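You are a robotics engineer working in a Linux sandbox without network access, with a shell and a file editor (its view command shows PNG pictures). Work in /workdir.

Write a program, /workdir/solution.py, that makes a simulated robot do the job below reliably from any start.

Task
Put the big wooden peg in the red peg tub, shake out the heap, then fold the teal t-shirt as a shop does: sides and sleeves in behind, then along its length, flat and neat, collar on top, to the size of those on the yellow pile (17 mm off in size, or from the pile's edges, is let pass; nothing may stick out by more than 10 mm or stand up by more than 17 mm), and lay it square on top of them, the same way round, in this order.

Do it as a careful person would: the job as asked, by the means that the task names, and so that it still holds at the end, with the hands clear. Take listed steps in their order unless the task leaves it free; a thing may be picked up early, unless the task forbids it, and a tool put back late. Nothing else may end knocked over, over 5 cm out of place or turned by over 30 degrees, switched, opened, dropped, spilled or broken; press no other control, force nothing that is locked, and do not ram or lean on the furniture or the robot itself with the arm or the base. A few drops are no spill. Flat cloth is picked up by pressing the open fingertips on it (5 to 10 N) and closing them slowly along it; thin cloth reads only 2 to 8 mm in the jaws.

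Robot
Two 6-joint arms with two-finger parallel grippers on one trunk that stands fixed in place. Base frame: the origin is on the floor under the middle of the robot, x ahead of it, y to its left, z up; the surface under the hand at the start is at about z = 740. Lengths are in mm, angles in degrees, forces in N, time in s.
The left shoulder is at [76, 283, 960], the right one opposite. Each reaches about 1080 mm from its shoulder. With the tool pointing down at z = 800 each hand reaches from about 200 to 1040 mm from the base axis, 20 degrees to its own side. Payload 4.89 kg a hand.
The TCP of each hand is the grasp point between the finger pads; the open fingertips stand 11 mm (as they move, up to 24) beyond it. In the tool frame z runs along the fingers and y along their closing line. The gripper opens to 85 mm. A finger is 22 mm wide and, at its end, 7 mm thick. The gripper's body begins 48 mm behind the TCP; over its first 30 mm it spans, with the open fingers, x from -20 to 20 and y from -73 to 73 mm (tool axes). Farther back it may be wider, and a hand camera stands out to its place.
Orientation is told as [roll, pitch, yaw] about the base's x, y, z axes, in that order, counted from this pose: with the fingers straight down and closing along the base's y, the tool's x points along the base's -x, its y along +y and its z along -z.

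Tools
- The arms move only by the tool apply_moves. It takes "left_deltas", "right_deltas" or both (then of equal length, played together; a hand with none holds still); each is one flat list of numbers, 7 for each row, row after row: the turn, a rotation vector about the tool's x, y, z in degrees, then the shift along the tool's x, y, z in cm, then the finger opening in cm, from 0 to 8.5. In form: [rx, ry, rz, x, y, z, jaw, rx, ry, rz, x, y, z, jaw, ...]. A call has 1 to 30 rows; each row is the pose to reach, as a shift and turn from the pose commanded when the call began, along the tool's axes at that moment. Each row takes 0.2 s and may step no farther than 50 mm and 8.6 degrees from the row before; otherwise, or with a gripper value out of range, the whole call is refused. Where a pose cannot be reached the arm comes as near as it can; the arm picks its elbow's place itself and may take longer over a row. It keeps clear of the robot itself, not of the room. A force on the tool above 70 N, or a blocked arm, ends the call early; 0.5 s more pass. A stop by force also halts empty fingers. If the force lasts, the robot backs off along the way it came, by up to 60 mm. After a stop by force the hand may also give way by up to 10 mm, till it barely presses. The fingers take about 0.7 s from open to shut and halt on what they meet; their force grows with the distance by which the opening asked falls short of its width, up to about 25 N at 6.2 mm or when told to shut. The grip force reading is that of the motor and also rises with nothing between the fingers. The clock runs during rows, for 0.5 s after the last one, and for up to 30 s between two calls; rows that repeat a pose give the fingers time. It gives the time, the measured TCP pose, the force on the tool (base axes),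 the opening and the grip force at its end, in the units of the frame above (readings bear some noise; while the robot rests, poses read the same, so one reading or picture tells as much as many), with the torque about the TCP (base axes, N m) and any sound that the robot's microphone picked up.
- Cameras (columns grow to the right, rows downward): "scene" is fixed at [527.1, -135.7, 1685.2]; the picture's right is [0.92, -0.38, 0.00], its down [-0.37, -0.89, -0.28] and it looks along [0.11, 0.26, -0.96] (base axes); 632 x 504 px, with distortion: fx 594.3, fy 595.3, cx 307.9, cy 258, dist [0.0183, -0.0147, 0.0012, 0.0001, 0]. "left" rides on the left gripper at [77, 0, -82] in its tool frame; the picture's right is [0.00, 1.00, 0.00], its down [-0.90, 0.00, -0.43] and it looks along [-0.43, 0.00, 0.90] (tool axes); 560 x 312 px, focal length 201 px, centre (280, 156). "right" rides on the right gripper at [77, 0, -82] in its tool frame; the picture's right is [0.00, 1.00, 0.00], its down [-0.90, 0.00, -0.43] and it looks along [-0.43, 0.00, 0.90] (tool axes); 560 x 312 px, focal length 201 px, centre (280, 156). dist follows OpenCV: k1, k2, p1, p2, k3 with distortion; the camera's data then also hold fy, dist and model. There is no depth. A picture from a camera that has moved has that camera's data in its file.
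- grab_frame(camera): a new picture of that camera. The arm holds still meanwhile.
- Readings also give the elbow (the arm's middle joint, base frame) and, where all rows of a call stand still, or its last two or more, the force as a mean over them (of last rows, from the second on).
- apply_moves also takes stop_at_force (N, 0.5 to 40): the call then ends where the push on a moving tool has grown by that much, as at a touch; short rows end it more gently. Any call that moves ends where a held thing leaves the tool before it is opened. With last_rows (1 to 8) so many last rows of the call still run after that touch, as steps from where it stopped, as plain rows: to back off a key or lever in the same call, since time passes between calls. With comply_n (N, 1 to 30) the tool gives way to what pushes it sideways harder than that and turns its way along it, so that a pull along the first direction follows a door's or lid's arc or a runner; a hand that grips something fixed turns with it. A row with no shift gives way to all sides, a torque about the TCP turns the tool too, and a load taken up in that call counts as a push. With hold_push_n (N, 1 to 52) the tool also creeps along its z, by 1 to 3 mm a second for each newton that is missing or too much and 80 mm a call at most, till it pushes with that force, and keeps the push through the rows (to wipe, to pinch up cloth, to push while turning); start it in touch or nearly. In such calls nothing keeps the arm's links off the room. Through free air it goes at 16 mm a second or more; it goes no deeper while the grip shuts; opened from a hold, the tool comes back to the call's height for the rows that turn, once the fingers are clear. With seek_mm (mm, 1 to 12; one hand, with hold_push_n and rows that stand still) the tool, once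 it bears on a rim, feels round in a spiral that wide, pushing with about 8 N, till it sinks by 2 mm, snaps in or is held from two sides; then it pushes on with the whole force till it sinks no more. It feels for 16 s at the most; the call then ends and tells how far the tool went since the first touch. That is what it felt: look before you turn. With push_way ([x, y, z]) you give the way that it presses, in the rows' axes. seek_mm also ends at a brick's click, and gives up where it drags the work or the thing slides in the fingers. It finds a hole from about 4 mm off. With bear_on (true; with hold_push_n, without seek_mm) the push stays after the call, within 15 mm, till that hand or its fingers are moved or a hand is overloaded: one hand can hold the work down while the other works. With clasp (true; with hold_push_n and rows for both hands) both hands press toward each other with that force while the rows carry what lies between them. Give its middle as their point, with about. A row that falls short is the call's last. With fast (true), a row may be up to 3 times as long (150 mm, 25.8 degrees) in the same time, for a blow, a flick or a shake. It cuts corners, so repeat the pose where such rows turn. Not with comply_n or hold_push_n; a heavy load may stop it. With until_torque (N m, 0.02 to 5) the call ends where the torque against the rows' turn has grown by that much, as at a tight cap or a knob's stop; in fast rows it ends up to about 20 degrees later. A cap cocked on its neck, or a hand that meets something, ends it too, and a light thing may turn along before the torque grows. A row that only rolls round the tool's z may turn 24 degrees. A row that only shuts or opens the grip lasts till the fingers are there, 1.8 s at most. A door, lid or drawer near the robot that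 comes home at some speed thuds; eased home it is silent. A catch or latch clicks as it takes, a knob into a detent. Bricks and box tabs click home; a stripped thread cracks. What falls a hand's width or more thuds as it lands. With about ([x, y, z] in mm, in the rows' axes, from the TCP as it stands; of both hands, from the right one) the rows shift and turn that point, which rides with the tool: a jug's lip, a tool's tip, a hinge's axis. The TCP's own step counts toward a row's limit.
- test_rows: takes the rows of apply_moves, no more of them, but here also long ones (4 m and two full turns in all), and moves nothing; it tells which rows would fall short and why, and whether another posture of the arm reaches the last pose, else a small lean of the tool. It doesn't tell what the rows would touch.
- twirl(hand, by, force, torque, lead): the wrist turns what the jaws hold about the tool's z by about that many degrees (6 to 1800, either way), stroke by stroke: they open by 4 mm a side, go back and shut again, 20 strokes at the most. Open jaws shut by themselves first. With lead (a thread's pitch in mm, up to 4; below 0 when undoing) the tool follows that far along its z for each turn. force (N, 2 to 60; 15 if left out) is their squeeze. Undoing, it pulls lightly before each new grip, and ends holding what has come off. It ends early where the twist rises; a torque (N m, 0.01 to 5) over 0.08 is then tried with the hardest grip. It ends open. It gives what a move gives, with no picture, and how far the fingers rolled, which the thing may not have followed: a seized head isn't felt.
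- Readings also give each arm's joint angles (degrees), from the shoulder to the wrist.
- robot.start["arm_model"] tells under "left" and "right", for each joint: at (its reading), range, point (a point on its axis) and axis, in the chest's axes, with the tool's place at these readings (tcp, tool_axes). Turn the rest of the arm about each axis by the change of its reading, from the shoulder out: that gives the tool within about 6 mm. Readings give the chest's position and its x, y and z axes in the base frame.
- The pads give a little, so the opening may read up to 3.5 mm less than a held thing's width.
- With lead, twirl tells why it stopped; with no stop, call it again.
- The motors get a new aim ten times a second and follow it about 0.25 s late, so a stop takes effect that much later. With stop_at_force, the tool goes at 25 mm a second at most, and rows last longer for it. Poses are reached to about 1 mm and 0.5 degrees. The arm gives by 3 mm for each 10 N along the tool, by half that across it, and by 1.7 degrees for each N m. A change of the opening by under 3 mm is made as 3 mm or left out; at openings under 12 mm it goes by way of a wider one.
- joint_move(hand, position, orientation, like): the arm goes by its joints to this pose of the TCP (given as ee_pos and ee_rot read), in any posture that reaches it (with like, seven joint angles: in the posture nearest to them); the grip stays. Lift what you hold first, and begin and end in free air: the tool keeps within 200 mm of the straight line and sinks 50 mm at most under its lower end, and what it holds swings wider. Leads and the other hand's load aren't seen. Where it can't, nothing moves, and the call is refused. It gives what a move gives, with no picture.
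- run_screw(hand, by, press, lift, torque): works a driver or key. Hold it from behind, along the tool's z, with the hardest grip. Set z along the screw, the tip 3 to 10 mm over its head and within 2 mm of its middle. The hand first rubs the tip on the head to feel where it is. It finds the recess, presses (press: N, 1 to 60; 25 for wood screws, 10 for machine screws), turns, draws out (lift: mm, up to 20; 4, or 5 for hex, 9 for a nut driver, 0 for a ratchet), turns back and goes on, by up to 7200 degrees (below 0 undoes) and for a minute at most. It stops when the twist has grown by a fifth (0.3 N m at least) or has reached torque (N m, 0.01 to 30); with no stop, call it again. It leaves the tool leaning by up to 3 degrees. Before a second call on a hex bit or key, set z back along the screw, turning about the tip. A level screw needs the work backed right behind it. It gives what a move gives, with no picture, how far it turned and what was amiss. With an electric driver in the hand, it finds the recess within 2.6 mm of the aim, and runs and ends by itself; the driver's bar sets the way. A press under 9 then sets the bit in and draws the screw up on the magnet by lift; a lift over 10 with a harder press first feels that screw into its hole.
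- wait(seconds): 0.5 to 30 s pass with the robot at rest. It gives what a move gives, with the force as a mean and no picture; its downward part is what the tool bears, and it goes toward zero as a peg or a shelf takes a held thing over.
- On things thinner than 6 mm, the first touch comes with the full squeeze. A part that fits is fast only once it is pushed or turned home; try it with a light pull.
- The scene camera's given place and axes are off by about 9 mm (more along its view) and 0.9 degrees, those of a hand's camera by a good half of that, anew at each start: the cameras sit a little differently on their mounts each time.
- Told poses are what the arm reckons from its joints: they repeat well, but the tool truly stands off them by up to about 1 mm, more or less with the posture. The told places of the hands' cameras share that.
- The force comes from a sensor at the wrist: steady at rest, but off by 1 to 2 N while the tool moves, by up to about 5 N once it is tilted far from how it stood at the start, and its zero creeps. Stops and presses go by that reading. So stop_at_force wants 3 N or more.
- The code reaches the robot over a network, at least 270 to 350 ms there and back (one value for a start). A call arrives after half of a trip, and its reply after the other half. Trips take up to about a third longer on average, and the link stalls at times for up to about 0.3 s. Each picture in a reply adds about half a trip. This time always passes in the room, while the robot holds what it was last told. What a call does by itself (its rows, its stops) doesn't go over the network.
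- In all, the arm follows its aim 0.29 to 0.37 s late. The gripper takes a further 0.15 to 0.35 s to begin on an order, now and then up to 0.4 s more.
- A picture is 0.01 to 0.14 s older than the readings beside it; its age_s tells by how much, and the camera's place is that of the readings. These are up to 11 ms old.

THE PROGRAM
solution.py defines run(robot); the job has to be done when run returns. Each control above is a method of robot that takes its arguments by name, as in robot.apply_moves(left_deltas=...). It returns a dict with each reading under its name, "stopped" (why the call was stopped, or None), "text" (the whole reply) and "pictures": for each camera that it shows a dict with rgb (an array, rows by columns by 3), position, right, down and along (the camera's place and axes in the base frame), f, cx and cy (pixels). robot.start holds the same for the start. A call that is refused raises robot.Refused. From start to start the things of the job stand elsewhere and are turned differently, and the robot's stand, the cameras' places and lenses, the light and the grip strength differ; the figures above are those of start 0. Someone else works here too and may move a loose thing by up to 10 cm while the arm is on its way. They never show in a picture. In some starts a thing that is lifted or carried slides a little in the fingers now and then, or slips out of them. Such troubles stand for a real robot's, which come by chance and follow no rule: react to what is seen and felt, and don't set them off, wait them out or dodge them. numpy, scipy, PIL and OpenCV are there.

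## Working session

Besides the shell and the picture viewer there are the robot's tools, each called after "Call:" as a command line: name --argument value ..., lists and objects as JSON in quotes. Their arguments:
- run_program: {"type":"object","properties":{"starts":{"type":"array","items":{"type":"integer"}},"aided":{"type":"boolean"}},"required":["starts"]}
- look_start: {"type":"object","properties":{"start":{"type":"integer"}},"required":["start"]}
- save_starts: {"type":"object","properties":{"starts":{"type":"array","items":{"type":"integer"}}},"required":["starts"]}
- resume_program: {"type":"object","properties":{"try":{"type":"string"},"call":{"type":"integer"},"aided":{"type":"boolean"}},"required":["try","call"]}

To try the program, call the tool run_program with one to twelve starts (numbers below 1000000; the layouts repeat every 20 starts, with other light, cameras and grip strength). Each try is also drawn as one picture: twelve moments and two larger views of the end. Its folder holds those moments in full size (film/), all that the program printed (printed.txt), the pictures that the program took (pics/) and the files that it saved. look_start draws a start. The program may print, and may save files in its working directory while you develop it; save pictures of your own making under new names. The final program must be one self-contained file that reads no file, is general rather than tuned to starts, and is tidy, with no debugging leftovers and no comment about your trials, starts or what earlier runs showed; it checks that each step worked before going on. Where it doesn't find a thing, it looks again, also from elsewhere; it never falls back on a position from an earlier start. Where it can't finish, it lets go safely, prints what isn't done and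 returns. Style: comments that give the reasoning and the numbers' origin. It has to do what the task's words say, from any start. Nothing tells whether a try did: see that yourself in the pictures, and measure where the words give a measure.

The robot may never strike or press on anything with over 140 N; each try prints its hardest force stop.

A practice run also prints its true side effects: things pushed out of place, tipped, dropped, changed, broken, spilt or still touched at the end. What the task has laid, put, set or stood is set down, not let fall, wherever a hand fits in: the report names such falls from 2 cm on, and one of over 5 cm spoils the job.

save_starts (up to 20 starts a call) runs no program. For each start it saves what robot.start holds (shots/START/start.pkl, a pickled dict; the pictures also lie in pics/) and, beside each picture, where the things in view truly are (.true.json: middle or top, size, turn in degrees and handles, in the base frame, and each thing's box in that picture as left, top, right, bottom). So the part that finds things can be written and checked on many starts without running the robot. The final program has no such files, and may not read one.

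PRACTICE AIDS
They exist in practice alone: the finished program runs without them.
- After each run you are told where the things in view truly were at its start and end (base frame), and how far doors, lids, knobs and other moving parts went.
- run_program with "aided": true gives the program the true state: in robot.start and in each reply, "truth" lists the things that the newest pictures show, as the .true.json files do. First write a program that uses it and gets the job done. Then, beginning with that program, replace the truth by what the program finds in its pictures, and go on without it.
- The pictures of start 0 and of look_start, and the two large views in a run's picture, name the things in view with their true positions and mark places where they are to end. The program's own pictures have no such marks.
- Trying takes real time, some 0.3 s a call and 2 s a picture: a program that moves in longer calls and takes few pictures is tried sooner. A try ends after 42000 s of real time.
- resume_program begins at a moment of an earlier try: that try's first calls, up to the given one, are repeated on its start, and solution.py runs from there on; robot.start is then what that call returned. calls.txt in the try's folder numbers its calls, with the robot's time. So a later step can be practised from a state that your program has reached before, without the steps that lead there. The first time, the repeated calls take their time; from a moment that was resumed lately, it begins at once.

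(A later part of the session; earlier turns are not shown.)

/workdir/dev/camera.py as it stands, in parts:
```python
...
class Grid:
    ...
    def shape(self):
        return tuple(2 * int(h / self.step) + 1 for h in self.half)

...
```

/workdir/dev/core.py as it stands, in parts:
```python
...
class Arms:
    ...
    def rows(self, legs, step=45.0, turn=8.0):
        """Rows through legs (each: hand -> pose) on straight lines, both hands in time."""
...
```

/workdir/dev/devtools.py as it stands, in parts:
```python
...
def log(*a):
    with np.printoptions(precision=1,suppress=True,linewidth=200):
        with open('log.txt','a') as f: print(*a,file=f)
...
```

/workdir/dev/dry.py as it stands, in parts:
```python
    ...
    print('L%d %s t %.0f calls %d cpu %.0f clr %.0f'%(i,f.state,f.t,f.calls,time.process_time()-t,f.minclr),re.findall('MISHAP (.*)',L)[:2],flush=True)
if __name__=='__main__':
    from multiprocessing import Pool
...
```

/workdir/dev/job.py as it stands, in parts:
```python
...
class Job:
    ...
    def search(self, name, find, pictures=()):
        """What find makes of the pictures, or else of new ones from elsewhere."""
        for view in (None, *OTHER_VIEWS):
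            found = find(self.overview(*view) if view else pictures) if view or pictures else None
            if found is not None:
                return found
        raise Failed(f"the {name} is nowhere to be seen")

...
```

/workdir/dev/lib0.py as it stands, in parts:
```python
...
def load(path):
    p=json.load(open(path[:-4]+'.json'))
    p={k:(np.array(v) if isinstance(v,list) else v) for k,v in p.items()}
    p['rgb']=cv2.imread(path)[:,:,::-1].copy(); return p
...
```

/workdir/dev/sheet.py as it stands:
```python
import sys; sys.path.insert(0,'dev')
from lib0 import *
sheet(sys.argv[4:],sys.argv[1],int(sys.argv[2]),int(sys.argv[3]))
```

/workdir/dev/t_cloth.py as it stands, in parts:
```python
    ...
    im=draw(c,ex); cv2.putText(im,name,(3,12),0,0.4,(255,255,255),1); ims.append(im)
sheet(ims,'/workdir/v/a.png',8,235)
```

Call:
run_program --starts '[120,121,122,123,124,125,126,127,128,129,130,131]' --aided true

```text
start 120: the program ran to its end; ended at 267 s after 118 calls; force stops 0; side effects: none; picture: runs/013_start120/film.png
truly, at the start (base frame, mm): big wooden peg middle [618.0, 34.0, 748.0], turned -111.0 degrees; tub top [664.0, 274.0, 744.0], turned -102.0 degrees; teal t-shirt middle [741.0, -142.0, 772.0], its own corners (two of the hem, then the upper outer ends) [[745.0, -221.0, 741.0], [736.0, -149.0, 741.0], [839.0, -93.0, 741.0], [664.0, -197.0, 741.0]], the middle of its top edge [763.0, -58.0, 745.0], 20% lying open; red peg tub middle [664.0, 274.0, 760.0], turned -102.0 degrees; folded yellow t-shirt middle [703.0, -410.0, 781.0], turned -80.0 degrees; folded yellow t-shirt middle [699.0, -417.0, 760.0], turned -83.0 degrees; airing board middle [703.0, -415.0, 745.0], turned -81.0 degrees
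truly, at the end (base frame, mm): big wooden peg middle [661.0, 279.0, 752.0], turned 170.0 degrees; tub top [662.0, 280.0, 744.0], turned -99.0 degrees; teal t-shirt middle [685.0, -415.0, 806.0], its own corners (two of the hem, then the upper outer ends) [[732.0, -366.0, 793.0], [739.0, -468.0, 803.0], [763.0, -450.0, 793.0], [745.0, -392.0, 796.0]], the middle of its top edge [811.0, -384.0, 793.0], 33% lying open; red peg tub middle [662.0, 280.0, 760.0], turned -99.0 degrees; folded yellow t-shirt middle [704.0, -410.0, 781.0], turned -80.0 degrees; folded yellow t-shirt middle [699.0, -417.0, 760.0], turned -83.0 degrees; airing board middle [703.0, -415.0, 745.0], turned -81.0 degrees
127 [129,128,127] [105,108,110,111,111,105,99] [103,101,101,115,117,114,108] 835.0

start 121: the program ran to its end; ended at 111 s after 57 calls; force stops 0; side effects: none; picture: runs/013_start121/film.png
truly, at the start (base frame, mm): big wooden peg middle [571.0, 235.0, 748.0], turned 60.0 degrees; tub top [700.0, 423.0, 744.0], turned -68.0 degrees; teal t-shirt middle [709.0, 2.0, 772.0], its own corners (two of the hem, then the upper outer ends) [[705.0, 81.0, 741.0], [713.0, 9.0, 741.0], [611.0, -47.0, 741.0], [786.0, 57.0, 741.0]], the middle of its top edge [687.0, -82.0, 745.0], 20% lying open; red peg tub middle [700.0, 423.0, 760.0], turned -68.0 degrees; folded yellow t-shirt middle [683.0, -363.0, 781.0], turned -100.0 degrees; folded yellow t-shirt middle [677.0, -368.0, 760.0], turned -103.0 degrees
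truly, at the end (base frame, mm): big wooden peg middle [701.0, 423.0, 752.0], turned 22.0 degrees; tub top [700.0, 423.0, 744.0], turned -68.0 degrees; teal t-shirt middle [638.0, 122.0, 744.0], its own corners (two of the hem, then the upper outer ends) [[778.0, -63.0, 751.0], [482.0, -65.0, 742.0], [441.0, 179.0, 687.0], [869.0, 194.0, 747.0]], the middle of its top edge [633.0, 119.0, 746.0], 66% lying open; folded yellow t-shirt middle [683.0, -363.0, 781.0], turned -100.0 degrees; folded yellow t-shirt middle [677.0, -368.0, 760.0], turned -103.0 degrees; airing board middle [681.0, -367.0, 745.0], turned -102.0 degrees; red peg tub middle [700.0, 423.0, 760.0], turned -68.0 degrees
Not done: fold the shirt and lay it on the pile (the shirt does not come to lie flat).

start 122: the program ran to its end; ended at 197 s after 88 calls; force stops 0; side effects: none; picture: runs/013_start122/film.png
truly, at the start (base frame, mm): big wooden peg middle [476.0, 229.0, 748.0], turned -119.0 degrees; tub top [551.0, 404.0, 744.0], turned -89.0 degrees; teal t-shirt middle [609.0, 2.0, 772.0], its own corners (two of the hem, then the upper outer ends) [[605.0, 81.0, 741.0], [613.0, 9.0, 741.0], [511.0, -47.0, 741.0], [686.0, 57.0, 741.0]], the middle of its top edge [587.0, -82.0, 745.0], 20% lying open; red peg tub middle [551.0, 404.0, 760.0], turned -89.0 degrees; folded yellow t-shirt middle [555.0, -330.0, 781.0], turned -77.0 degrees; folded yellow t-shirt middle [551.0, -337.0, 760.0], turned -79.0 degrees; airing board middle [555.0, -335.0, 745.0], turned -78.0 degrees
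truly, at the end (base frame, mm): big wooden peg middle [548.0, 402.0, 752.0], turned -179.0 degrees; tub top [551.0, 404.0, 744.0], turned -89.0 degrees; teal t-shirt middle [623.0, 66.0, 750.0], its own corners (two of the hem, then the upper outer ends) [[840.0, 99.0, 769.0], [822.0, 67.0, 757.0], [502.0, 21.0, 762.0], [556.0, 83.0, 767.0]], the middle of its top edge [427.0, 60.0, 742.0], 49% lying open; folded yellow t-shirt middle [555.0, -330.0, 781.0], turned -77.0 degrees; folded yellow t-shirt middle [551.0, -337.0, 760.0], turned -79.0 degrees; red peg tub middle [551.0, 404.0, 760.0], turned -89.0 degrees; airing board middle [555.0, -335.0, 745.0], turned -78.0 degrees
Not done: fold the shirt and lay it on the pile (the hands cannot get at the cloth).

start 123: the program ran to its end; ended at 77 s after 48 calls; force stops 0; side effects: none; picture: runs/013_start123/film.png
truly, at the start (base frame, mm): big wooden peg middle [420.0, 135.0, 748.0], turned -65.0 degrees; tub top [453.0, 322.0, 744.0], turned -95.0 degrees; teal t-shirt middle [541.0, -92.0, 772.0], its own corners (two of the hem, then the upper outer ends) [[545.0, -171.0, 741.0], [536.0, -99.0, 741.0], [639.0, -43.0, 741.0], [464.0, -147.0, 741.0]], the middle of its top edge [563.0, -8.0, 745.0], 20% lying open; red peg tub middle [453.0, 322.0, 760.0], turned -95.0 degrees; folded yellow t-shirt middle [557.0, -484.0, 781.0], turned -106.0 degrees; folded yellow t-shirt middle [550.0, -488.0, 760.0], turned -109.0 degrees
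truly, at the end (base frame, mm): big wooden peg middle [453.0, 322.0, 752.0], turned -5.0 degrees; tub top [453.0, 322.0, 744.0], turned -95.0 degrees; teal t-shirt middle [540.0, -90.0, 770.0], its own corners (two of the hem, then the upper outer ends) [[545.0, -171.0, 741.0], [536.0, -99.0, 741.0], [639.0, -43.0, 741.0], [464.0, -147.0, 741.0]], the middle of its top edge [567.0, -7.0, 745.0], 21% lying open; red peg tub middle [453.0, 322.0, 760.0], turned -95.0 degrees; folded yellow t-shirt middle [557.0, -484.0, 781.0], turned -106.0 degrees; folded yellow t-shirt middle [550.0, -488.0, 760.0], turned -109.0 degrees; airing board middle [554.0, -488.0, 745.0], turned -108.0 degrees
Not done: fold the shirt and lay it on the pile (the shirt cannot be seen whole).

start 124: the program ran to its end; ended at 271 s after 115 calls; force stops 0; side effects: none; picture: runs/013_start124/film.png
truly, at the start (base frame, mm): big wooden peg middle [591.0, 243.0, 748.0], turned -85.0 degrees; tub top [667.0, 390.0, 744.0], turned -107.0 degrees; teal t-shirt middle [741.0, 8.0, 772.0], its own corners (two of the hem, then the upper outer ends) [[745.0, -71.0, 741.0], [737.0, 1.0, 741.0], [839.0, 57.0, 741.0], [664.0, -47.0, 741.0]], the middle of its top edge [763.0, 92.0, 745.0], 20% lying open; folded yellow t-shirt middle [785.0, -275.0, 781.0], turned -65.0 degrees; red peg tub middle [667.0, 390.0, 760.0], turned -107.0 degrees; folded yellow t-shirt middle [783.0, -282.0, 760.0], turned -68.0 degrees; airing board middle [786.0, -280.0, 745.0], turned -66.0 degrees
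truly, at the end (base frame, mm): big wooden peg middle [668.0, 390.0, 752.0], turned -16.0 degrees; tub top [667.0, 390.0, 744.0], turned -107.0 degrees; teal t-shirt middle [767.0, -282.0, 804.0], its own corners (two of the hem, then the upper outer ends) [[793.0, -195.0, 793.0], [863.0, -329.0, 796.0], [805.0, -252.0, 805.0], [805.0, -236.0, 807.0]], the middle of its top edge [888.0, -239.0, 793.0], 34% lying open; red peg tub middle [667.0, 390.0, 760.0], turned -107.0 degrees; folded yellow t-shirt middle [785.0, -275.0, 781.0], turned -65.0 degrees; folded yellow t-shirt middle [783.0, -282.0, 760.0], turned -68.0 degrees
120 [123,124,125] [107,111,116,118,118,116,108] [109,108,111,113,116,116,113] 827.0

start 125: the program ran to its end; ended at 148 s after 65 calls; force stops 0; side effects: none; picture: runs/013_start125/film.png
truly, at the start (base frame, mm): big wooden peg middle [634.0, 290.0, 748.0], turned -114.0 degrees; tub top [712.0, 475.0, 744.0], turned -101.0 degrees; teal t-shirt middle [759.0, 52.0, 772.0], its own corners (two of the hem, then the upper outer ends) [[755.0, 131.0, 741.0], [763.0, 59.0, 741.0], [661.0, 2.0, 741.0], [836.0, 107.0, 741.0]], the middle of its top edge [737.0, -32.0, 745.0], 20% lying open; red peg tub middle [712.0, 475.0, 760.0], turned -101.0 degrees
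truly, at the end (base frame, mm): big wooden peg middle [710.0, 476.0, 752.0], turned 169.0 degrees; tub top [712.0, 475.0, 744.0], turned -101.0 degrees; teal t-shirt middle [752.0, 126.0, 744.0], its own corners (two of the hem, then the upper outer ends) [[968.0, -31.0, 756.0], [970.0, 250.0, 756.0], [647.0, 297.0, 763.0], [654.0, -101.0, 751.0]], the middle of its top edge [560.0, 137.0, 742.0], 92% lying open; folded yellow t-shirt middle [725.0, -249.0, 781.0], turned -65.0 degrees; folded yellow t-shirt middle [722.0, -256.0, 760.0], turned -67.0 degrees; airing board middle [726.0, -254.0, 745.0], turned -66.0 degrees; red peg tub middle [712.0, 475.0, 760.0], turned -101.0 degrees
Not done: fold the shirt and lay it on the pile (the shirt does not come to lie flat).

start 126: the program ran to its end; ended at 216 s after 95 calls; force stops 2, the hardest at 95 N; side effects: none; picture: runs/013_start126/film.png
truly, at the start (base frame, mm): big wooden peg middle [445.0, 244.0, 748.0], turned -87.0 degrees; tub top [519.0, 401.0, 744.0], turned -91.0 degrees; teal t-shirt middle [559.0, 2.0, 772.0], its own corners (two of the hem, then the upper outer ends) [[555.0, 81.0, 741.0], [563.0, 9.0, 741.0], [461.0, -47.0, 741.0], [636.0, 57.0, 741.0]], the middle of its top edge [537.0, -82.0, 745.0], 20% lying open; red peg tub middle [519.0, 401.0, 760.0], turned -91.0 degrees; folded yellow t-shirt middle [536.0, -334.0, 781.0], turned -68.0 degrees; folded yellow t-shirt middle [533.0, -342.0, 760.0], turned -71.0 degrees; airing board middle [537.0, -339.0, 745.0], turned -69.0 degrees
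truly, at the end (base frame, mm): big wooden peg middle [493.0, 237.0, 748.0], turned -42.0 degrees; tub top [519.0, 401.0, 744.0], turned -91.0 degrees; teal t-shirt middle [556.0, 66.0, 748.0], its own corners (two of the hem, then the upper outer ends) [[775.0, 83.0, 759.0], [767.0, 51.0, 757.0], [433.0, -2.0, 767.0], [459.0, 200.0, 747.0]], the middle of its top edge [358.0, 50.0, 744.0], 59% lying open; folded yellow t-shirt middle [536.0, -334.0, 781.0], turned -68.0 degrees; folded yellow t-shirt middle [533.0, -342.0, 760.0], turned -71.0 degrees; red peg tub middle [519.0, 401.0, 760.0], turned -91.0 degrees; airing board middle [537.0, -339.0, 745.0], turned -69.0 degrees
Not done: fold the shirt and lay it on the pile (the sides do not stay folded).

start 127: the program ran to its end; ended at 224 s after 101 calls; force stops 0; side effects: none; picture: runs/013_start127/film.png
truly, at the start (base frame, mm): big wooden peg middle [577.0, 138.0, 748.0], turned -91.0 degrees; tub top [721.0, 334.0, 744.0], turned -87.0 degrees; teal t-shirt middle [691.0, -92.0, 772.0], its own corners (two of the hem, then the upper outer ends) [[695.0, -171.0, 741.0], [686.0, -99.0, 741.0], [789.0, -43.0, 741.0], [614.0, -147.0, 741.0]], the middle of its top edge [713.0, -8.0, 745.0], 20% lying open; folded yellow t-shirt middle [673.0, -409.0, 781.0], turned -92.0 degrees; folded yellow t-shirt middle [668.0, -414.0, 760.0], turned -94.0 degrees; red peg tub middle [721.0, 334.0, 760.0], turned -87.0 degrees; airing board middle [672.0, -414.0, 745.0], turned -93.0 degrees
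truly, at the end (base frame, mm): big wooden peg middle [719.0, 334.0, 752.0], turned -176.0 degrees; tub top [721.0, 334.0, 744.0], turned -87.0 degrees; teal t-shirt middle [716.0, 16.0, 748.0], its own corners (two of the hem, then the upper outer ends) [[905.0, 18.0, 756.0], [886.0, -149.0, 749.0], [625.0, 87.0, 760.0], [661.0, -14.0, 763.0]], the middle of its top edge [514.0, 30.0, 743.0], 53% lying open; folded yellow t-shirt middle [673.0, -409.0, 781.0], turned -92.0 degrees; folded yellow t-shirt middle [668.0, -414.0, 760.0], turned -94.0 degrees; airing board middle [672.0, -414.0, 745.0], turned -93.0 degrees; red peg tub middle [721.0, 334.0, 760.0], turned -87.0 degrees
Not done: fold the shirt and lay it on the pile (the sides do not stay folded).

start 128: the program ran to its end; ended at 226 s after 95 calls; force stops 0; side effects: none; picture: runs/013_start128/film.png
truly, at the start (base frame, mm): big wooden peg middle [463.0, 213.0, 748.0], turned -98.0 degrees; tub top [538.0, 402.0, 744.0], turned -77.0 degrees; teal t-shirt middle [591.0, 8.0, 772.0], its own corners (two of the hem, then the upper outer ends) [[595.0, -71.0, 741.0], [587.0, 1.0, 741.0], [689.0, 57.0, 741.0], [514.0, -47.0, 741.0]], the middle of its top edge [613.0, 92.0, 745.0], 20% lying open; red peg tub middle [538.0, 402.0, 760.0], turned -77.0 degrees; folded yellow t-shirt middle [634.0, -281.0, 781.0], turned -113.0 degrees
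truly, at the end (base frame, mm): big wooden peg middle [535.0, 402.0, 752.0], turned -166.0 degrees; tub top [538.0, 402.0, 744.0], turned -77.0 degrees; teal t-shirt middle [631.0, 65.0, 748.0], its own corners (two of the hem, then the upper outer ends) [[836.0, 86.0, 748.0], [846.0, 41.0, 770.0], [561.0, 76.0, 754.0], [556.0, 25.0, 764.0]], the middle of its top edge [428.0, 68.0, 742.0], 51% lying open; red peg tub middle [538.0, 402.0, 760.0], turned -77.0 degrees; folded yellow t-shirt middle [637.0, -279.0, 781.0], turned -114.0 degrees; folded yellow t-shirt middle [630.0, -282.0, 760.0], turned -117.0 degrees; airing board middle [634.0, -283.0, 745.0], turned -116.0 degrees
Not done: fold the shirt and lay it on the pile (the hands cannot get at the cloth).

start 129: the program ran to its end; ended at 254 s after 116 calls; force stops 0; side effects: none; picture: runs/013_start129/film.png
truly, at the start (base frame, mm): big wooden peg middle [511.0, 241.0, 748.0], turned -89.0 degrees; tub top [671.0, 413.0, 744.0], turned -77.0 degrees; teal t-shirt middle [641.0, 8.0, 772.0], its own corners (two of the hem, then the upper outer ends) [[645.0, -71.0, 741.0], [637.0, 1.0, 741.0], [739.0, 57.0, 741.0], [564.0, -47.0, 741.0]], the middle of its top edge [663.0, 92.0, 745.0], 20% lying open; folded yellow t-shirt middle [676.0, -263.0, 781.0], turned -92.0 degrees; folded yellow t-shirt middle [670.0, -269.0, 760.0], turned -95.0 degrees; red peg tub middle [671.0, 413.0, 760.0], turned -77.0 degrees; airing board middle [675.0, -268.0, 745.0], turned -93.0 degrees
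truly, at the end (base frame, mm): tub top [671.0, 413.0, 744.0], turned -77.0 degrees; teal t-shirt middle [661.0, -275.0, 806.0], its own corners (two of the hem, then the upper outer ends) [[733.0, -210.0, 801.0], [694.0, -341.0, 798.0], [740.0, -311.0, 792.0], [729.0, -283.0, 792.0]], the middle of its top edge [793.0, -292.0, 790.0], 32% lying open; folded yellow t-shirt middle [676.0, -263.0, 781.0], turned -92.0 degrees; folded yellow t-shirt middle [670.0, -269.0, 760.0], turned -95.0 degrees; red peg tub middle [671.0, 413.0, 760.0], turned -77.0 degrees; airing board middle [675.0, -268.0, 745.0], turned -93.0 degrees
125 [117,125,129] [89,92,96,95,98,98,100] [104,107,111,118,118,115,101] 831.0

start 130: the program ran to its end; ended at 142 s after 65 calls; force stops 0; side effects: none; picture: runs/013_start130/film.png
truly, at the start (base frame, mm): big wooden peg middle [537.0, 317.0, 748.0], turned 47.0 degrees; tub top [606.0, 442.0, 744.0], turned -103.0 degrees; teal t-shirt middle [659.0, 52.0, 772.0], its own corners (two of the hem, then the upper outer ends) [[655.0, 131.0, 741.0], [663.0, 59.0, 741.0], [561.0, 2.0, 741.0], [736.0, 107.0, 741.0]], the middle of its top edge [637.0, -32.0, 745.0], 20% lying open; red peg tub middle [606.0, 442.0, 760.0], turned -103.0 degrees; folded yellow t-shirt middle [638.0, -216.0, 781.0], turned -88.0 degrees; folded yellow t-shirt middle [633.0, -222.0, 760.0], turned -91.0 degrees; airing board middle [637.0, -221.0, 745.0], turned -89.0 degrees
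truly, at the end (base frame, mm): big wooden peg middle [608.0, 440.0, 752.0], turned -13.0 degrees; tub top [606.0, 442.0, 744.0], turned -103.0 degrees; teal t-shirt middle [643.0, 148.0, 743.0], its own corners (two of the hem, then the upper outer ends) [[863.0, -18.0, 744.0], [873.0, 299.0, 750.0], [537.0, 390.0, 749.0], [523.0, -79.0, 752.0]], the middle of its top edge [446.0, 152.0, 742.0], 98% lying open; folded yellow t-shirt middle [638.0, -216.0, 781.0], turned -88.0 degrees; red peg tub middle [606.0, 442.0, 760.0], turned -103.0 degrees; folded yellow t-shirt middle [633.0, -222.0, 760.0], turned -91.0 degrees; airing board middle [637.0, -221.0, 745.0], turned -89.0 degrees
Not done: fold the shirt and lay it on the pile (the shirt does not come to lie flat).

start 131: the program ran to its end; ended at 260 s after 115 calls; force stops 0; side effects: none; picture: runs/013_start131/film.png
truly, at the start (base frame, mm): big wooden peg middle [390.0, 191.0, 748.0], turned 130.0 degrees; tub top [500.0, 391.0, 744.0], turned -84.0 degrees; teal t-shirt middle [541.0, 8.0, 772.0], its own corners (two of the hem, then the upper outer ends) [[545.0, -71.0, 741.0], [537.0, 1.0, 741.0], [639.0, 57.0, 741.0], [464.0, -47.0, 741.0]], the middle of its top edge [563.0, 92.0, 745.0], 20% lying open; red peg tub middle [500.0, 391.0, 760.0], turned -84.0 degrees; folded yellow t-shirt middle [581.0, -279.0, 781.0], turned -87.0 degrees; folded yellow t-shirt middle [576.0, -285.0, 760.0], turned -90.0 degrees; airing board middle [580.0, -284.0, 745.0], turned -88.0 degrees
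truly, at the end (base frame, mm): big wooden peg middle [498.0, 390.0, 752.0], turned -173.0 degrees; tub top [500.0, 391.0, 744.0], turned -84.0 degrees; teal t-shirt middle [562.0, -284.0, 800.0], its own corners (two of the hem, then the upper outer ends) [[617.0, -239.0, 794.0], [621.0, -376.0, 792.0], [642.0, -338.0, 792.0], [638.0, -231.0, 796.0]], the middle of its top edge [695.0, -247.0, 792.0], 38% lying open; folded yellow t-shirt middle [581.0, -279.0, 781.0], turned -87.0 degrees; red peg tub middle [500.0, 391.0, 760.0], turned -84.0 degrees; folded yellow t-shirt middle [576.0, -285.0, 760.0], turned -90.0 degrees; airing board middle [580.0, -284.0, 745.0], turned -88.0 degrees
134 [134,133,134] [102,109,114,117,117,114,109] [102,112,123,127,127,121,111] 828.0
```

```bash
cd /workdir; cat > dev/lg.sh <<'E'
#!/bin/bash
# usage: lg.sh run_dir [from to]: compact log
sed -E "s/'own_corners.*'top_z'/top/; s/, 'corners.*//; s/np.float64//g; s/array//g; s/; the commanded pose now lies on the row's line, as far along as the tool got//; s/\[\"(left|right) joints allow[^]]*\]\"[^]]*\]//; s/the force on the tool changed by as much as was asked/touch/; s/, length=0.0//; s/, top=0.0//; s/([0-9]\.[0-9])[0-9]+/\1/g; s/\.0([], ])/\1/g; s/, /,/g" $1/log.txt | sed -n "${2:-1},${3:-999}p" | cut -c1-${W:-230}
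E
chmod +x dev/lg.sh; for n in 121 123; do echo "#### $n"; dev/lg.sh runs/013_start$n | sed -n '/^bench/,$p'; done; echo '### 126'; dev/lg.sh runs/013_start126 | sed -n '1,/^bench/p'
```

```text
#### 121
bench Box(centre=([489., 70.]),axis=([1.,0.]),width=0.0) 42.6
== spread 62.7
look 15 area 27447.7 True {top: 851,'lies_open': 0.2
hem None print 0.0
    pinched t 74 w216 | l [789,61,741] y-60 l[0,0] F[2.1,1,6.7] gap 2 | r [613,-42,741] y86 l[0,0] F[-2.1,0.3,6] gap 2 clr 61
    carried t 77.3 w309 | l [733,-90,1118] y-90 l[3,-9] F[0.5,0.2,-0.3] gap 2 | r [528,-88,1118] y56 l[0,7] F[0.2,0,-0.6] gap 2 clr 59
    carried t 85.7 w469 | l [880,-92,1118] y-90 l[23,-22] F[-2.1,0.5,1.1] gap 2 | r [380,-86,1119] y56 l[0,7] F[2.8,0.3,-0.6] gap 2 clr 158
taut at 499
    carried t 88.6 w525 | l [874,-93,1111] y-90 l[25,-15] F[-1.3,0.7,0.7] gap 2 | r [386,-87,1111] y56 l[0,0] F[0.8,0,-0.1] gap 2 clr 137
    carried t 92.9 w601 | l [893,197,760] y-90 l[0,-7] F[-0.7,0.1,0.5] gap 2 | r [404,201,758] y56 l[0,14] F[1.3,-0.5,0.1] gap 2 clr 65
== spread 97.2
look 17 area 96898.5 True {top: 771,'lies_open': 0.6
hem Box(centre=([471.6, 80.1]),axis=([1.,0.]),width=(284.7)) print 38.2
MISHAP the hands cannot get at the cloth
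== spread 100.1
look 19 area 97087.5 True {top: 771,'lies_open': 0.6
hem Box(centre=([473.1, 81.4]),axis=([1.,0.]),width=(287.2)) print 22.5
MISHAP the hands cannot get at the cloth
== spread 103.2
look 21 area 96997.5 True {top: 771,'lies_open': 0.6
hem Box(centre=([473.4, 82.4]),axis=([1.,0.]),width=(289.2)) print 24.7
MISHAP the hands cannot get at the cloth
#### 123
bench Box(centre=([452.,-25.]),axis=([1.,0.]),width=0.0) 54.2
== spread 60.2
look 15 area 13902.7 False {top: 847,'lies_open': 0.2
look 17 area 13792.5 False {top: 847,'lies_open': 0.2
look 19 area 11461.5 False {top: 847,'lies_open': 0.2
look 21 area 12539.2 False {top: 847,'lies_open': 0.2
### 126
layout 5 LOWER 385
calibrated 432 88 0.2 [ 0.1 -0.4  0.4  1.9  3.6 -6.9  0.1 -0.5 -0.1  2.1 -6.2 -2.7]
  not arrived: stopped in row 10 (left hand): touch  {'left': (([379.,100.,700.]),([380.,100.,740.]))}
  not arrived: stopped in row 12 (right hand): touch  {'right': (([ 534.,-335., 765.]),([ 534.,-336., 791.]))}
survey 739.5 Box(centre=([329.,  0.]),axis=([1.,0.]),width=0.0) Box(centre=([515.,399.]),axis=([-1., 0.]),length=144,width=102,top=770.0) Box(centre=([ 533.8,-335.1]),axis=([0.9,0.4]),length=220,width=184.7,top=(790.6)) Box(centre
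in tub 768 Box(centre=([517.6,399.6]),axis=([-1., 0.]),length=139.5,width=90.1,top=(779.5))
bench Box(centre=([349., 55.]),axis=([1.,0.]),width=0.0) 40.3
```

```bash
cd /workdir && cat > dev/maps.py <<'E'
# maps.py run_prefix starts(comma) [cols width]: one row of cropped maps per start
import sys,glob,os,cv2,numpy as np
def crop(f,half):
    im=cv2.imread(f); t=(im[...,1].astype(int)-im[...,2]>12).astype(np.uint8); t=cv2.morphologyEx(t,cv2.MORPH_OPEN,np.ones((5,5)))
    n,l,st,ce=cv2.connectedComponentsWithStats(t); k=1+np.argmax(st[1:,4]) if n>1 else 0
    sc=1.5 if im.shape[0]>450 else 1.0; h=int(half/sc)
    o=cv2.getRectSubPix(im,(2*h,2*h),(float(st[k,0]+st[k,2]/2),float(st[k,1]+st[k,3]/2)))
    return o
if __name__=='__main__':
    pre,ss=sys.argv[1],sys.argv[2].split(','); pat=sys.argv[3] if len(sys.argv)>3 else ''; w=int(sys.argv[4]) if len(sys.argv)>4 else 200; half=int(sys.argv[5]) if len(sys.argv)>5 else 270; cols=int(sys.argv[6]) if len(sys.argv)>6 else 0
    import re; rows=[]
    for s in ss:
        r=[]
        for f in sorted(glob.glob(f'/workdir/runs/{pre}_start{s}/map*.png')):
            if re.search(pat,os.path.basename(f)):
                im=cv2.resize(crop(f,half),(w,w),interpolation=cv2.INTER_AREA if w<2*half/1.5 else cv2.INTER_CUBIC); cv2.putText(im,s+' '+os.path.basename(f)[3:-4],(3,12),0,0.4,(0,255,255),1); r.append(im)
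        rows.append(r)
    if cols: a=sum(rows,[]); rows=[a[i:i+cols] for i in range(0,len(a),cols)]
    n=max(map(len,rows)); cv2.imwrite('/workdir/v/a.png',np.vstack([np.hstack(r+[np.zeros((w,w,3),np.uint8)]*(n-len(r))) for r in rows]))
E
python3 dev/maps.py 013 120,121,122,123,124,125,126,127,128,129,130,131 spread 170 280 10
```

```text
(no output)
```

View /workdir/v/a.png

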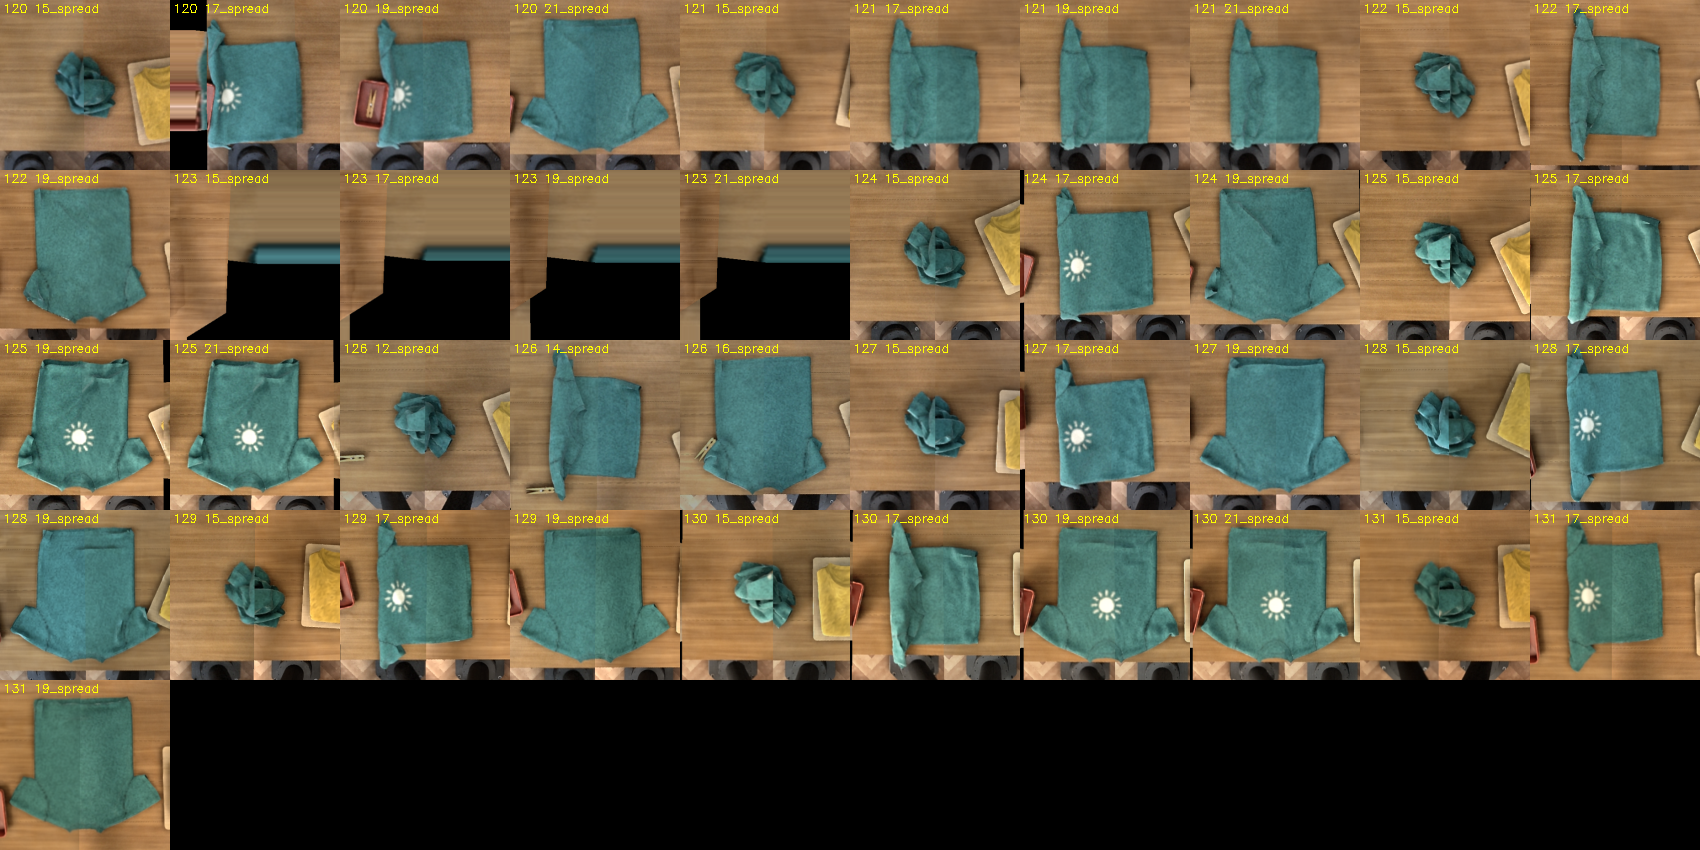

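```bash
cd /workdir && for n in 125 130; do echo "#### $n"; W=170 dev/lg.sh runs/013_start$n | sed -n '/^look 17/,$p' | head -14; done; echo '### 123'; tail -12 runs/013_start123/calls.txt | cut -c1-200; python3 - <<'E'
import json
for f in ('14_spread_left','15_spread_right'):
    d=json.load(open(f'runs/013_start123/{f}.json')); print({k:d[k] for k in ('position','along','right','mount','jaw')})
E
python3 dev/sheet.py v/a.png 3 450 runs/013_start123/1[45]_spread_*.png runs/013_start126/10_*left.png runs/013_start125/16_*.png runs/013_start125/17_*.png runs/013_start130/17_*.png
```

```text
#### 125
look 17 area 100001.2 True {top: 765,'lies_open': 0.6
hem Box(centre=([701.7,  0.7]),axis=([0.,1.]),width=(290.9)) print 319.5
    pinched t 112.3 w797 | l [572,17,740] y-0 l[0,0] F[0.3,-2.4,6.1] gap 1.9 | r [833,15,741] y-0 l[0,0] F[-0.3,-2.2,6.6] gap 2.9 clr 69
    carried t 118.2 w920 | l [554,272,1203] y-90 l[0,0] F[-0.5,-0.4,0] gap 1.9 | r [553,11,1203] y-90 l[0,0] F[0.2,-0.2,-0.6] gap 2.9 clr 116
  not arrived: stopped in row 12 (right hand): touch "] {'left': (([ 554., 299.,1203.]),([ 554., 294.,1203.])),'right': (([ 552., -17.,1203.]),([ 552., -12.,1204.]))}
    carried t 121.6 w977 | l [554,294,1203] y-90 l[0,0] F[-0.3,-3.3,-0.3] gap 1.9 | r [552,-12,1204] y-90 l[0,0] F[-0.5,3.6,-0.4] gap 2.9 clr 161
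taut at 306
    carried t 124.6 w1034 | l [544,290,1200] y-90 l[0,0] F[0,-2.7,0.2] gap 1.9 | r [543,-10,1199] y-90 l[0,0] F[0.1,3.4,-0.1] gap 2.9 clr 155
    carried t 130.3 w1150 | l [952,288,751] y-90 l[0,0] F[-0.1,-2.8,0.4] gap 1.9 | r [951,-11,751] y-90 l[14,6] F[-0.4,2.6,0.4] gap 2.9 clr 166
== spread 134.8
look 19 area 133582.5 True {top: 766,'lies_open': 0.9
hem Box(centre=([974. ,110.8]),axis=([-1., 0.]),width=(277.1)) print 1957.5
MISHAP the hands cannot get at the cloth
== spread 140.5
#### 130
look 17 area 99022.5 True {top: 772,'lies_open': 0.6
hem Box(centre=([622.3, 13.8]),axis=([-0., 1.]),width=(297.6)) print 834.7
    pinched t 108.4 w759 | l [488,30,740] y0 l[0,0] F[0.2,-2.1,6.6] gap 2.3 | r [756,30,740] y0 l[0,0] F[1.1,-2.3,8.2] gap 2.3 clr 79
    carried t 114 w886 | l [451,280,1204] y-90 l[0,0] F[0.1,-0.6,-0.3] gap 2 | r [451,12,1204] y-90 l[0,0] F[0.5,0,0.9] gap 2.3 clr 123
  not arrived: stopped in row 10 (left hand): touch "] {'left': (([ 451., 304.,1204.]),([ 451., 300.,1204.])),'right': (([ 451., -12.,1204.]),([ 451.,  -7.,1205.]))}
    carried t 117.1 w944 | l [451,300,1204] y-90 l[0,0] F[0,-3.7,-0.7] gap 2 | r [451,-7,1205] y-90 l[0,0] F[0.3,2.9,-0.2] gap 2.3 clr 161
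taut at 307
    carried t 119.9 w998 | l [441,295,1200] y-90 l[0,0] F[0.4,-2.8,-0.9] gap 2.3 | r [441,-6,1199] y-90 l[0,0] F[0.4,1.4,0.7] gap 2.3 clr 155
    carried t 125.6 w1114 | l [849,296,749] y-90 l[0,0] F[0.2,-3,0.1] gap 2.3 | r [850,-6,751] y-90 l[0,0] F[-0.6,1.1,1] gap 2.3 clr 157
== spread 129.8
look 19 area 143874 True {top: 764,'lies_open': 0.9
hem Box(centre=([865.9,140.4]),axis=([-1., 0.]),width=(311.1)) print 2004.7
MISHAP the hands cannot get at the cloth
== spread 135.4
### 123
37 64.7 s grab_frame
38 65.2 s grab_frame
39 67.2 s apply_moves
40 67.5 s grab_frame
41 67.9 s grab_frame
42 69.6 s apply_moves
43 70.0 s grab_frame
44 70.5 s grab_frame
45 72.0 s apply_moves
46 72.3 s grab_frame
47 72.8 s grab_frame
48 77.1 s apply_moves
{'position': [742.5, 502.5, 1139.4], 'along': [-0.0002, -0.4307, -0.9026], 'right': [1.0, 0.0053, -0.0028], 'mount': [0.03653020040832446, -0.2296017294553813, -0.06689805475717155, 2.052779755948759, -1.951257287281087, 8.763164966978168], 'jaw': 85.1}
{'position': [729.7, 83.8, 1127.4], 'along': [0.1393, 0.5425, -0.8285], 'right': [-0.9876, 0.0147, -0.1564], 'mount': [0.39782593233207825, 0.24626597581880405, -0.4621360419520637, -1.8876880735596093, 2.6271677961601902, 2.57393639669438], 'jaw': 85.1}
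```

View /workdir/v/a.png

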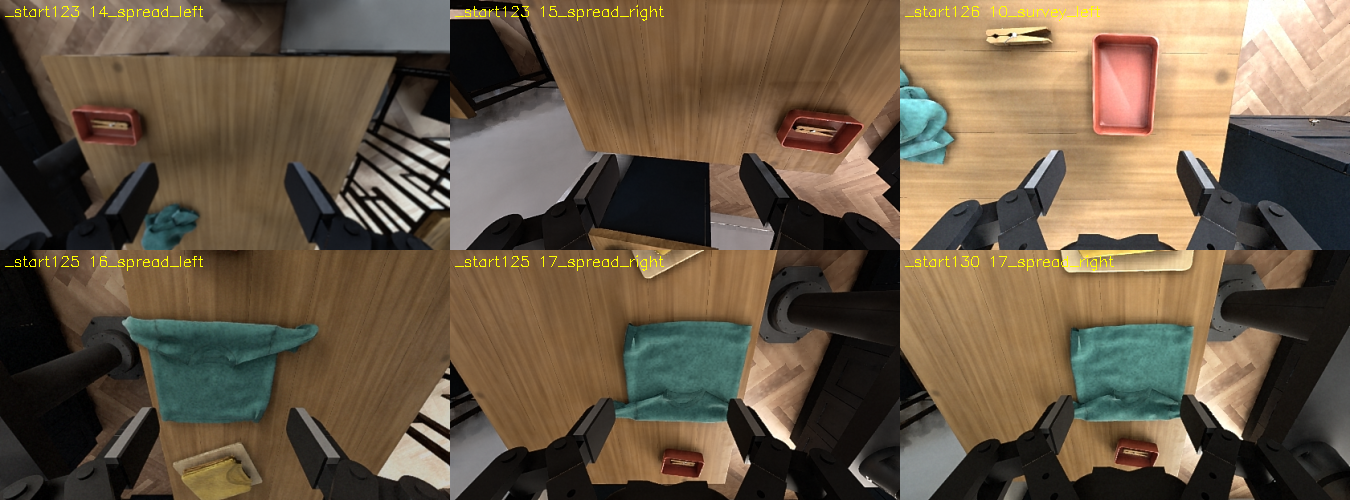

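```bash
cd /workdir && python3 dev/maps.py 013 120,122,124,126,127,128,129,131 'sides|across|check' 215 250
```

```text
(no output)
```

View /workdir/v/a.png

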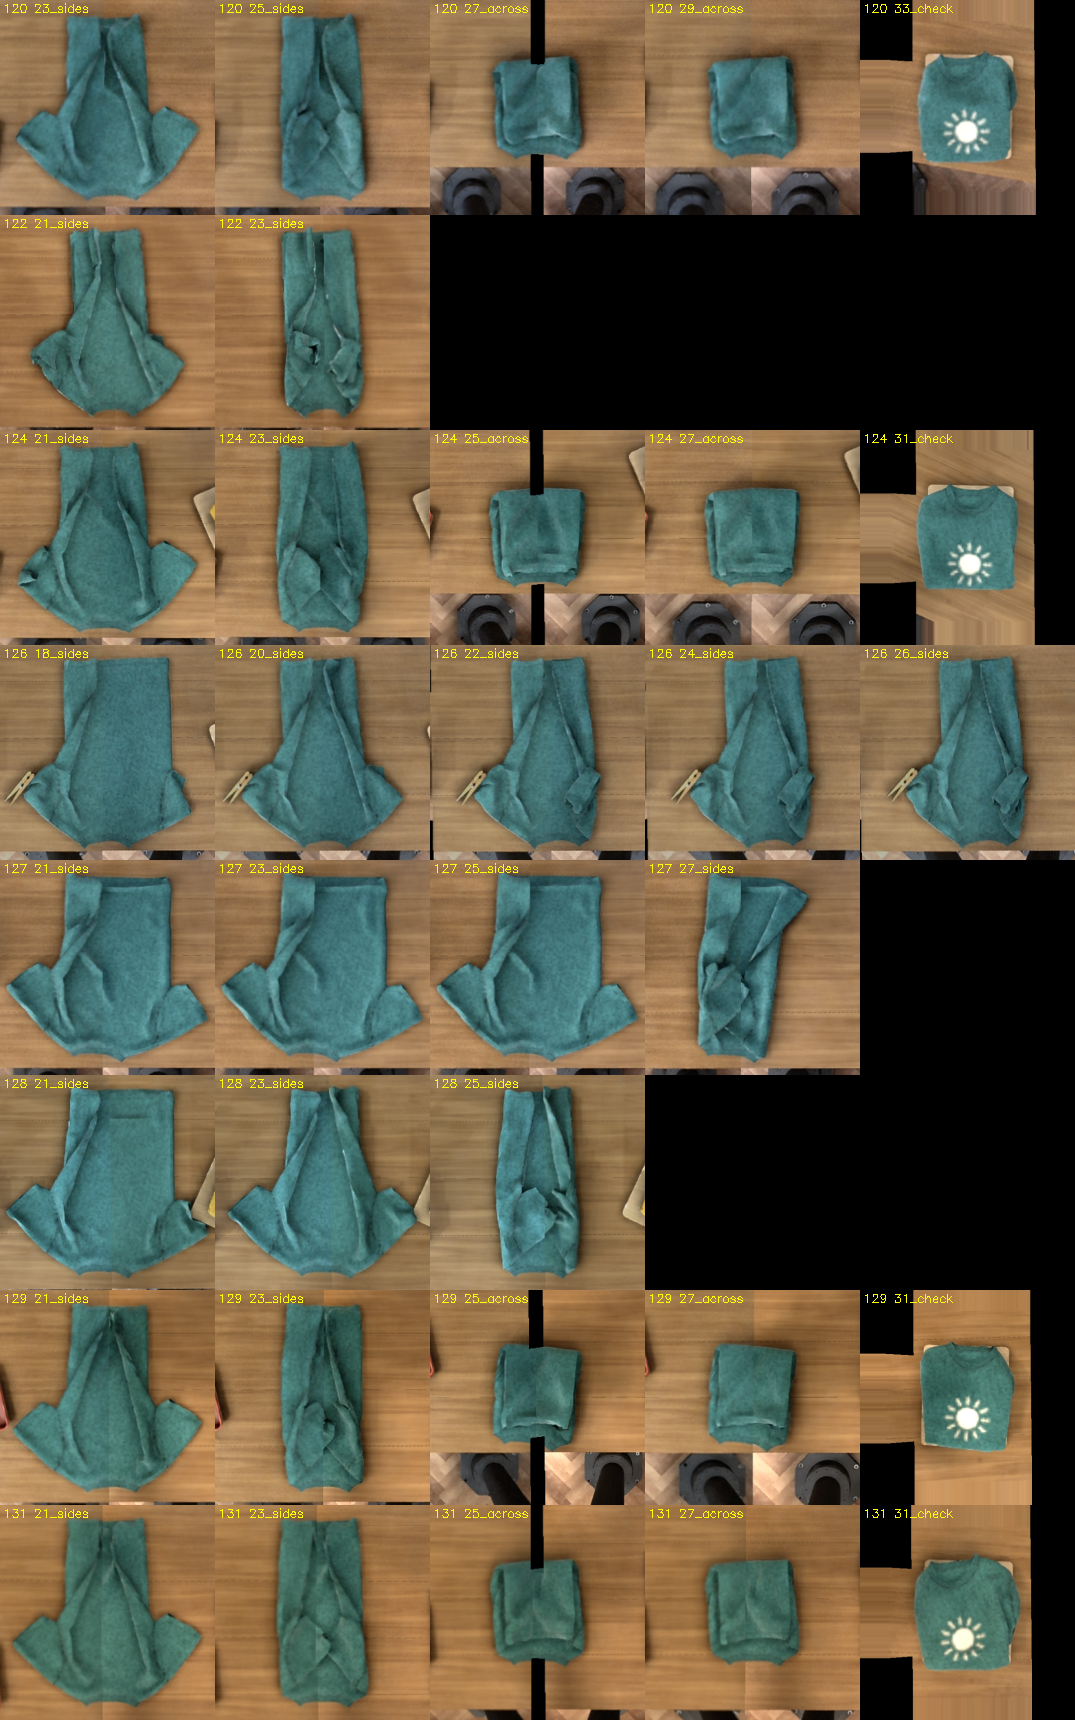

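```bash
cd /workdir && for n in 120 124 129 131; do echo "#### $n"; W=200 dev/lg.sh runs/013_start$n | grep -E '^(layout|flat|fold in|profile|FINAL|taut)' ; done; echo '### 131'; W=190 dev/lg.sh runs/013_start131 | sed -n '/== across/,$p' | grep -v '^prof'
```

```text
#### 120
layout 12 LOWER 350
taut at 500
taut at 303
flat? 431 [[154,153,153,153,153,152,151],[160,159,160,161,161,160,158]] [211. 227.] 2.1 0.8
fold in right 350 143 24
fold in left 350 135 32
profile [555.5 -36.4] 2.1 ends [426,418,424] [137,166,192,215,215,192,112,94,94,92,91,87,87] [138,161,183,203,205,178,91,92,91,90,89,87,83]
fold in right 150 187 0
fold in left 150 197 -10
profile [555.5 -35.7] 2.1 ends [426,419,424] [99,99,98,96,97,98,97,94,92,92,90,86,86] [93,92,90,91,90,92,93,93,92,91,90,87,83]
profile [558.7 -37.1] 2.1 ends [226,230,231] [102,103,104,101,103,104,99] [94,94,91,90,90,90,89]
FINAL {'far': 127,'near': [129,128,127],'left': [105,108,110,111,111,105,99],'right': [103,101,101,115,117,114,108],'top': 835.0}
#### 124
layout 7 LOWER 385
taut at 500
taut at 313
flat? 436 [[156,155,154,153,154,153,152],[162,161,161,159,158,156,154]] [213. 224.] 2 1.4
fold in right 385 138 26
fold in left 385 134 30
profile [551.1  82. ] 2 ends [430,425,425] [137,169,194,193,183,159,114,97,91,89,89,88,87] [148,175,200,216,215,181,108,107,106,104,101,99,95]
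fold in right 144 198 -15
fold in left 130 176 8
profile [549.8  82.2] 2 ends [433,427,428] [98,101,102,101,103,103,100,98,95,90,89,88,86] [85,90,98,103,108,109,109,108,107,105,102,98,95]
profile [552.9  81.2] 2 ends [223,226,222] [104,106,108,108,111,111] [91,95,100,105,109,109]
FINAL {'far': 120,'near': [123,124,125],'left': [107,111,116,118,118,116,108],'right': [109,108,111,113,116,116,113],'top': 827.0}
#### 129
layout 9 LOWER 385
taut at 499
taut at 307
flat? 424 [[158,157,158,157,158,156,155],[158,158,157,158,159,158,158]] [230. 224.] 1.5 -1.1
fold in right 385 141 24
fold in left 385 137 27
profile [464.2 119. ] 1.5 ends [435,426,423] [141,171,202,221,218,189,111,95,92,90,85,81,78] [141,167,191,211,212,184,99,92,93,94,95,95,94]
fold in right 148 194 -10
fold in left 144 203 -19
profile [464.1 118. ] 1.5 ends [435,428,424] [89,89,93,95,95,95,96,95,94,92,86,81,79] [89,90,89,85,90,90,91,92,93,94,94,95,93]
profile [450.5 137.6] 1.5 ends [235,235,229] [78,77,76,75,73,67,61] [109,112,113,118,124,128,125]
FINAL {'far': 125,'near': [117,125,129],'left': [89,92,96,95,98,98,100],'right': [104,107,111,118,118,115,101],'top': 831.0}
#### 131
layout 18 LOWER 350
taut at 498
taut at 309
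flat? 434 [[157,158,157,156,156,155,154],[163,163,163,163,164,164,163]] [229. 239.] 1.5 1.4
fold in right 350 146 26
fold in left 350 137 35
profile [443.9  86.1] 1.5 ends [432,424,425] [141,173,202,222,221,191,112,99,98,97,96,92,88] [141,165,190,210,210,178,93,91,92,91,90,89,87]
fold in right 148 192 0
fold in left 145 204 -12
profile [443.9  87.2] 1.5 ends [430,425,425] [99,100,101,100,103,105,104,101,98,97,96,93,88] [102,101,98,96,94,92,93,93,93,93,93,91,88]
profile [445.2  87.9] 1.5 ends [234,237,238] [99,101,102,102,106,106,100] [104,104,103,101,98,95,94]
FINAL {'far': 134,'near': [134,133,134],'left': [102,109,114,117,117,114,109],'right': [102,112,123,127,127,121,111],'top': 828.0}
### 131
== across 196.8
    pinched t 203.2 w1850 | l [854,158,743] y-88 l[0,-8] F[2.1,0.7,6.7] gap 2.9 | r [850,40,743] y92 l[0,8] F[2.3,-0.2,7.3] gap 2.9 clr 63
    carried t 207.7 w1951 | l [513,149,770] y-88 l[40,-13] F[2.1,-2.1,-0.4] gap 2.3 | r [524,28,767] y92 l[40,15] F[-0.6,-2.7,1.2] gap 2.3 clr 86
look 25 area 45270 False {top: 783,'lies_open': 0.3
look 27 area 45562.5 True {top: 783,'lies_open': 0.3
== pile 218.2
    pinched t 225.5 w2162 | l [654,180,745] y-88 l[0,0] F[1.4,-0.4,6.5] gap 5.2 | r [664,19,748] y92 l[0,0] F[1.7,0.4,5.9] gap 4.1 clr 71
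    carried t 232.1 w2269 | l [686,-190,1037] y-87 l[4,-4] F[-0.5,-0.1,0.4] gap 5.2 | r [699,-354,1037] y93 l[0,0] F[-0.2,-0.1,-0.4] gap 3.5 clr 85
    carried t 238.6 w2389 | l [462,-200,799] y-87 l[35,-4] F[3,-3.1,2.3] gap 5.2 | r [478,-365,798] y93 l[16,1] F[2.4,-0.7,6.2] gap 4.1 clr 69
== check 243.8
look 31 area 50749 True {top: 828,'lies_open': 0.3
FINAL {'far': 134,'near': [134,133,134],'left': [102,109,114,117,117,114,109],'right': [102,112,123,127,127,121,111],'top': 828.0}
```

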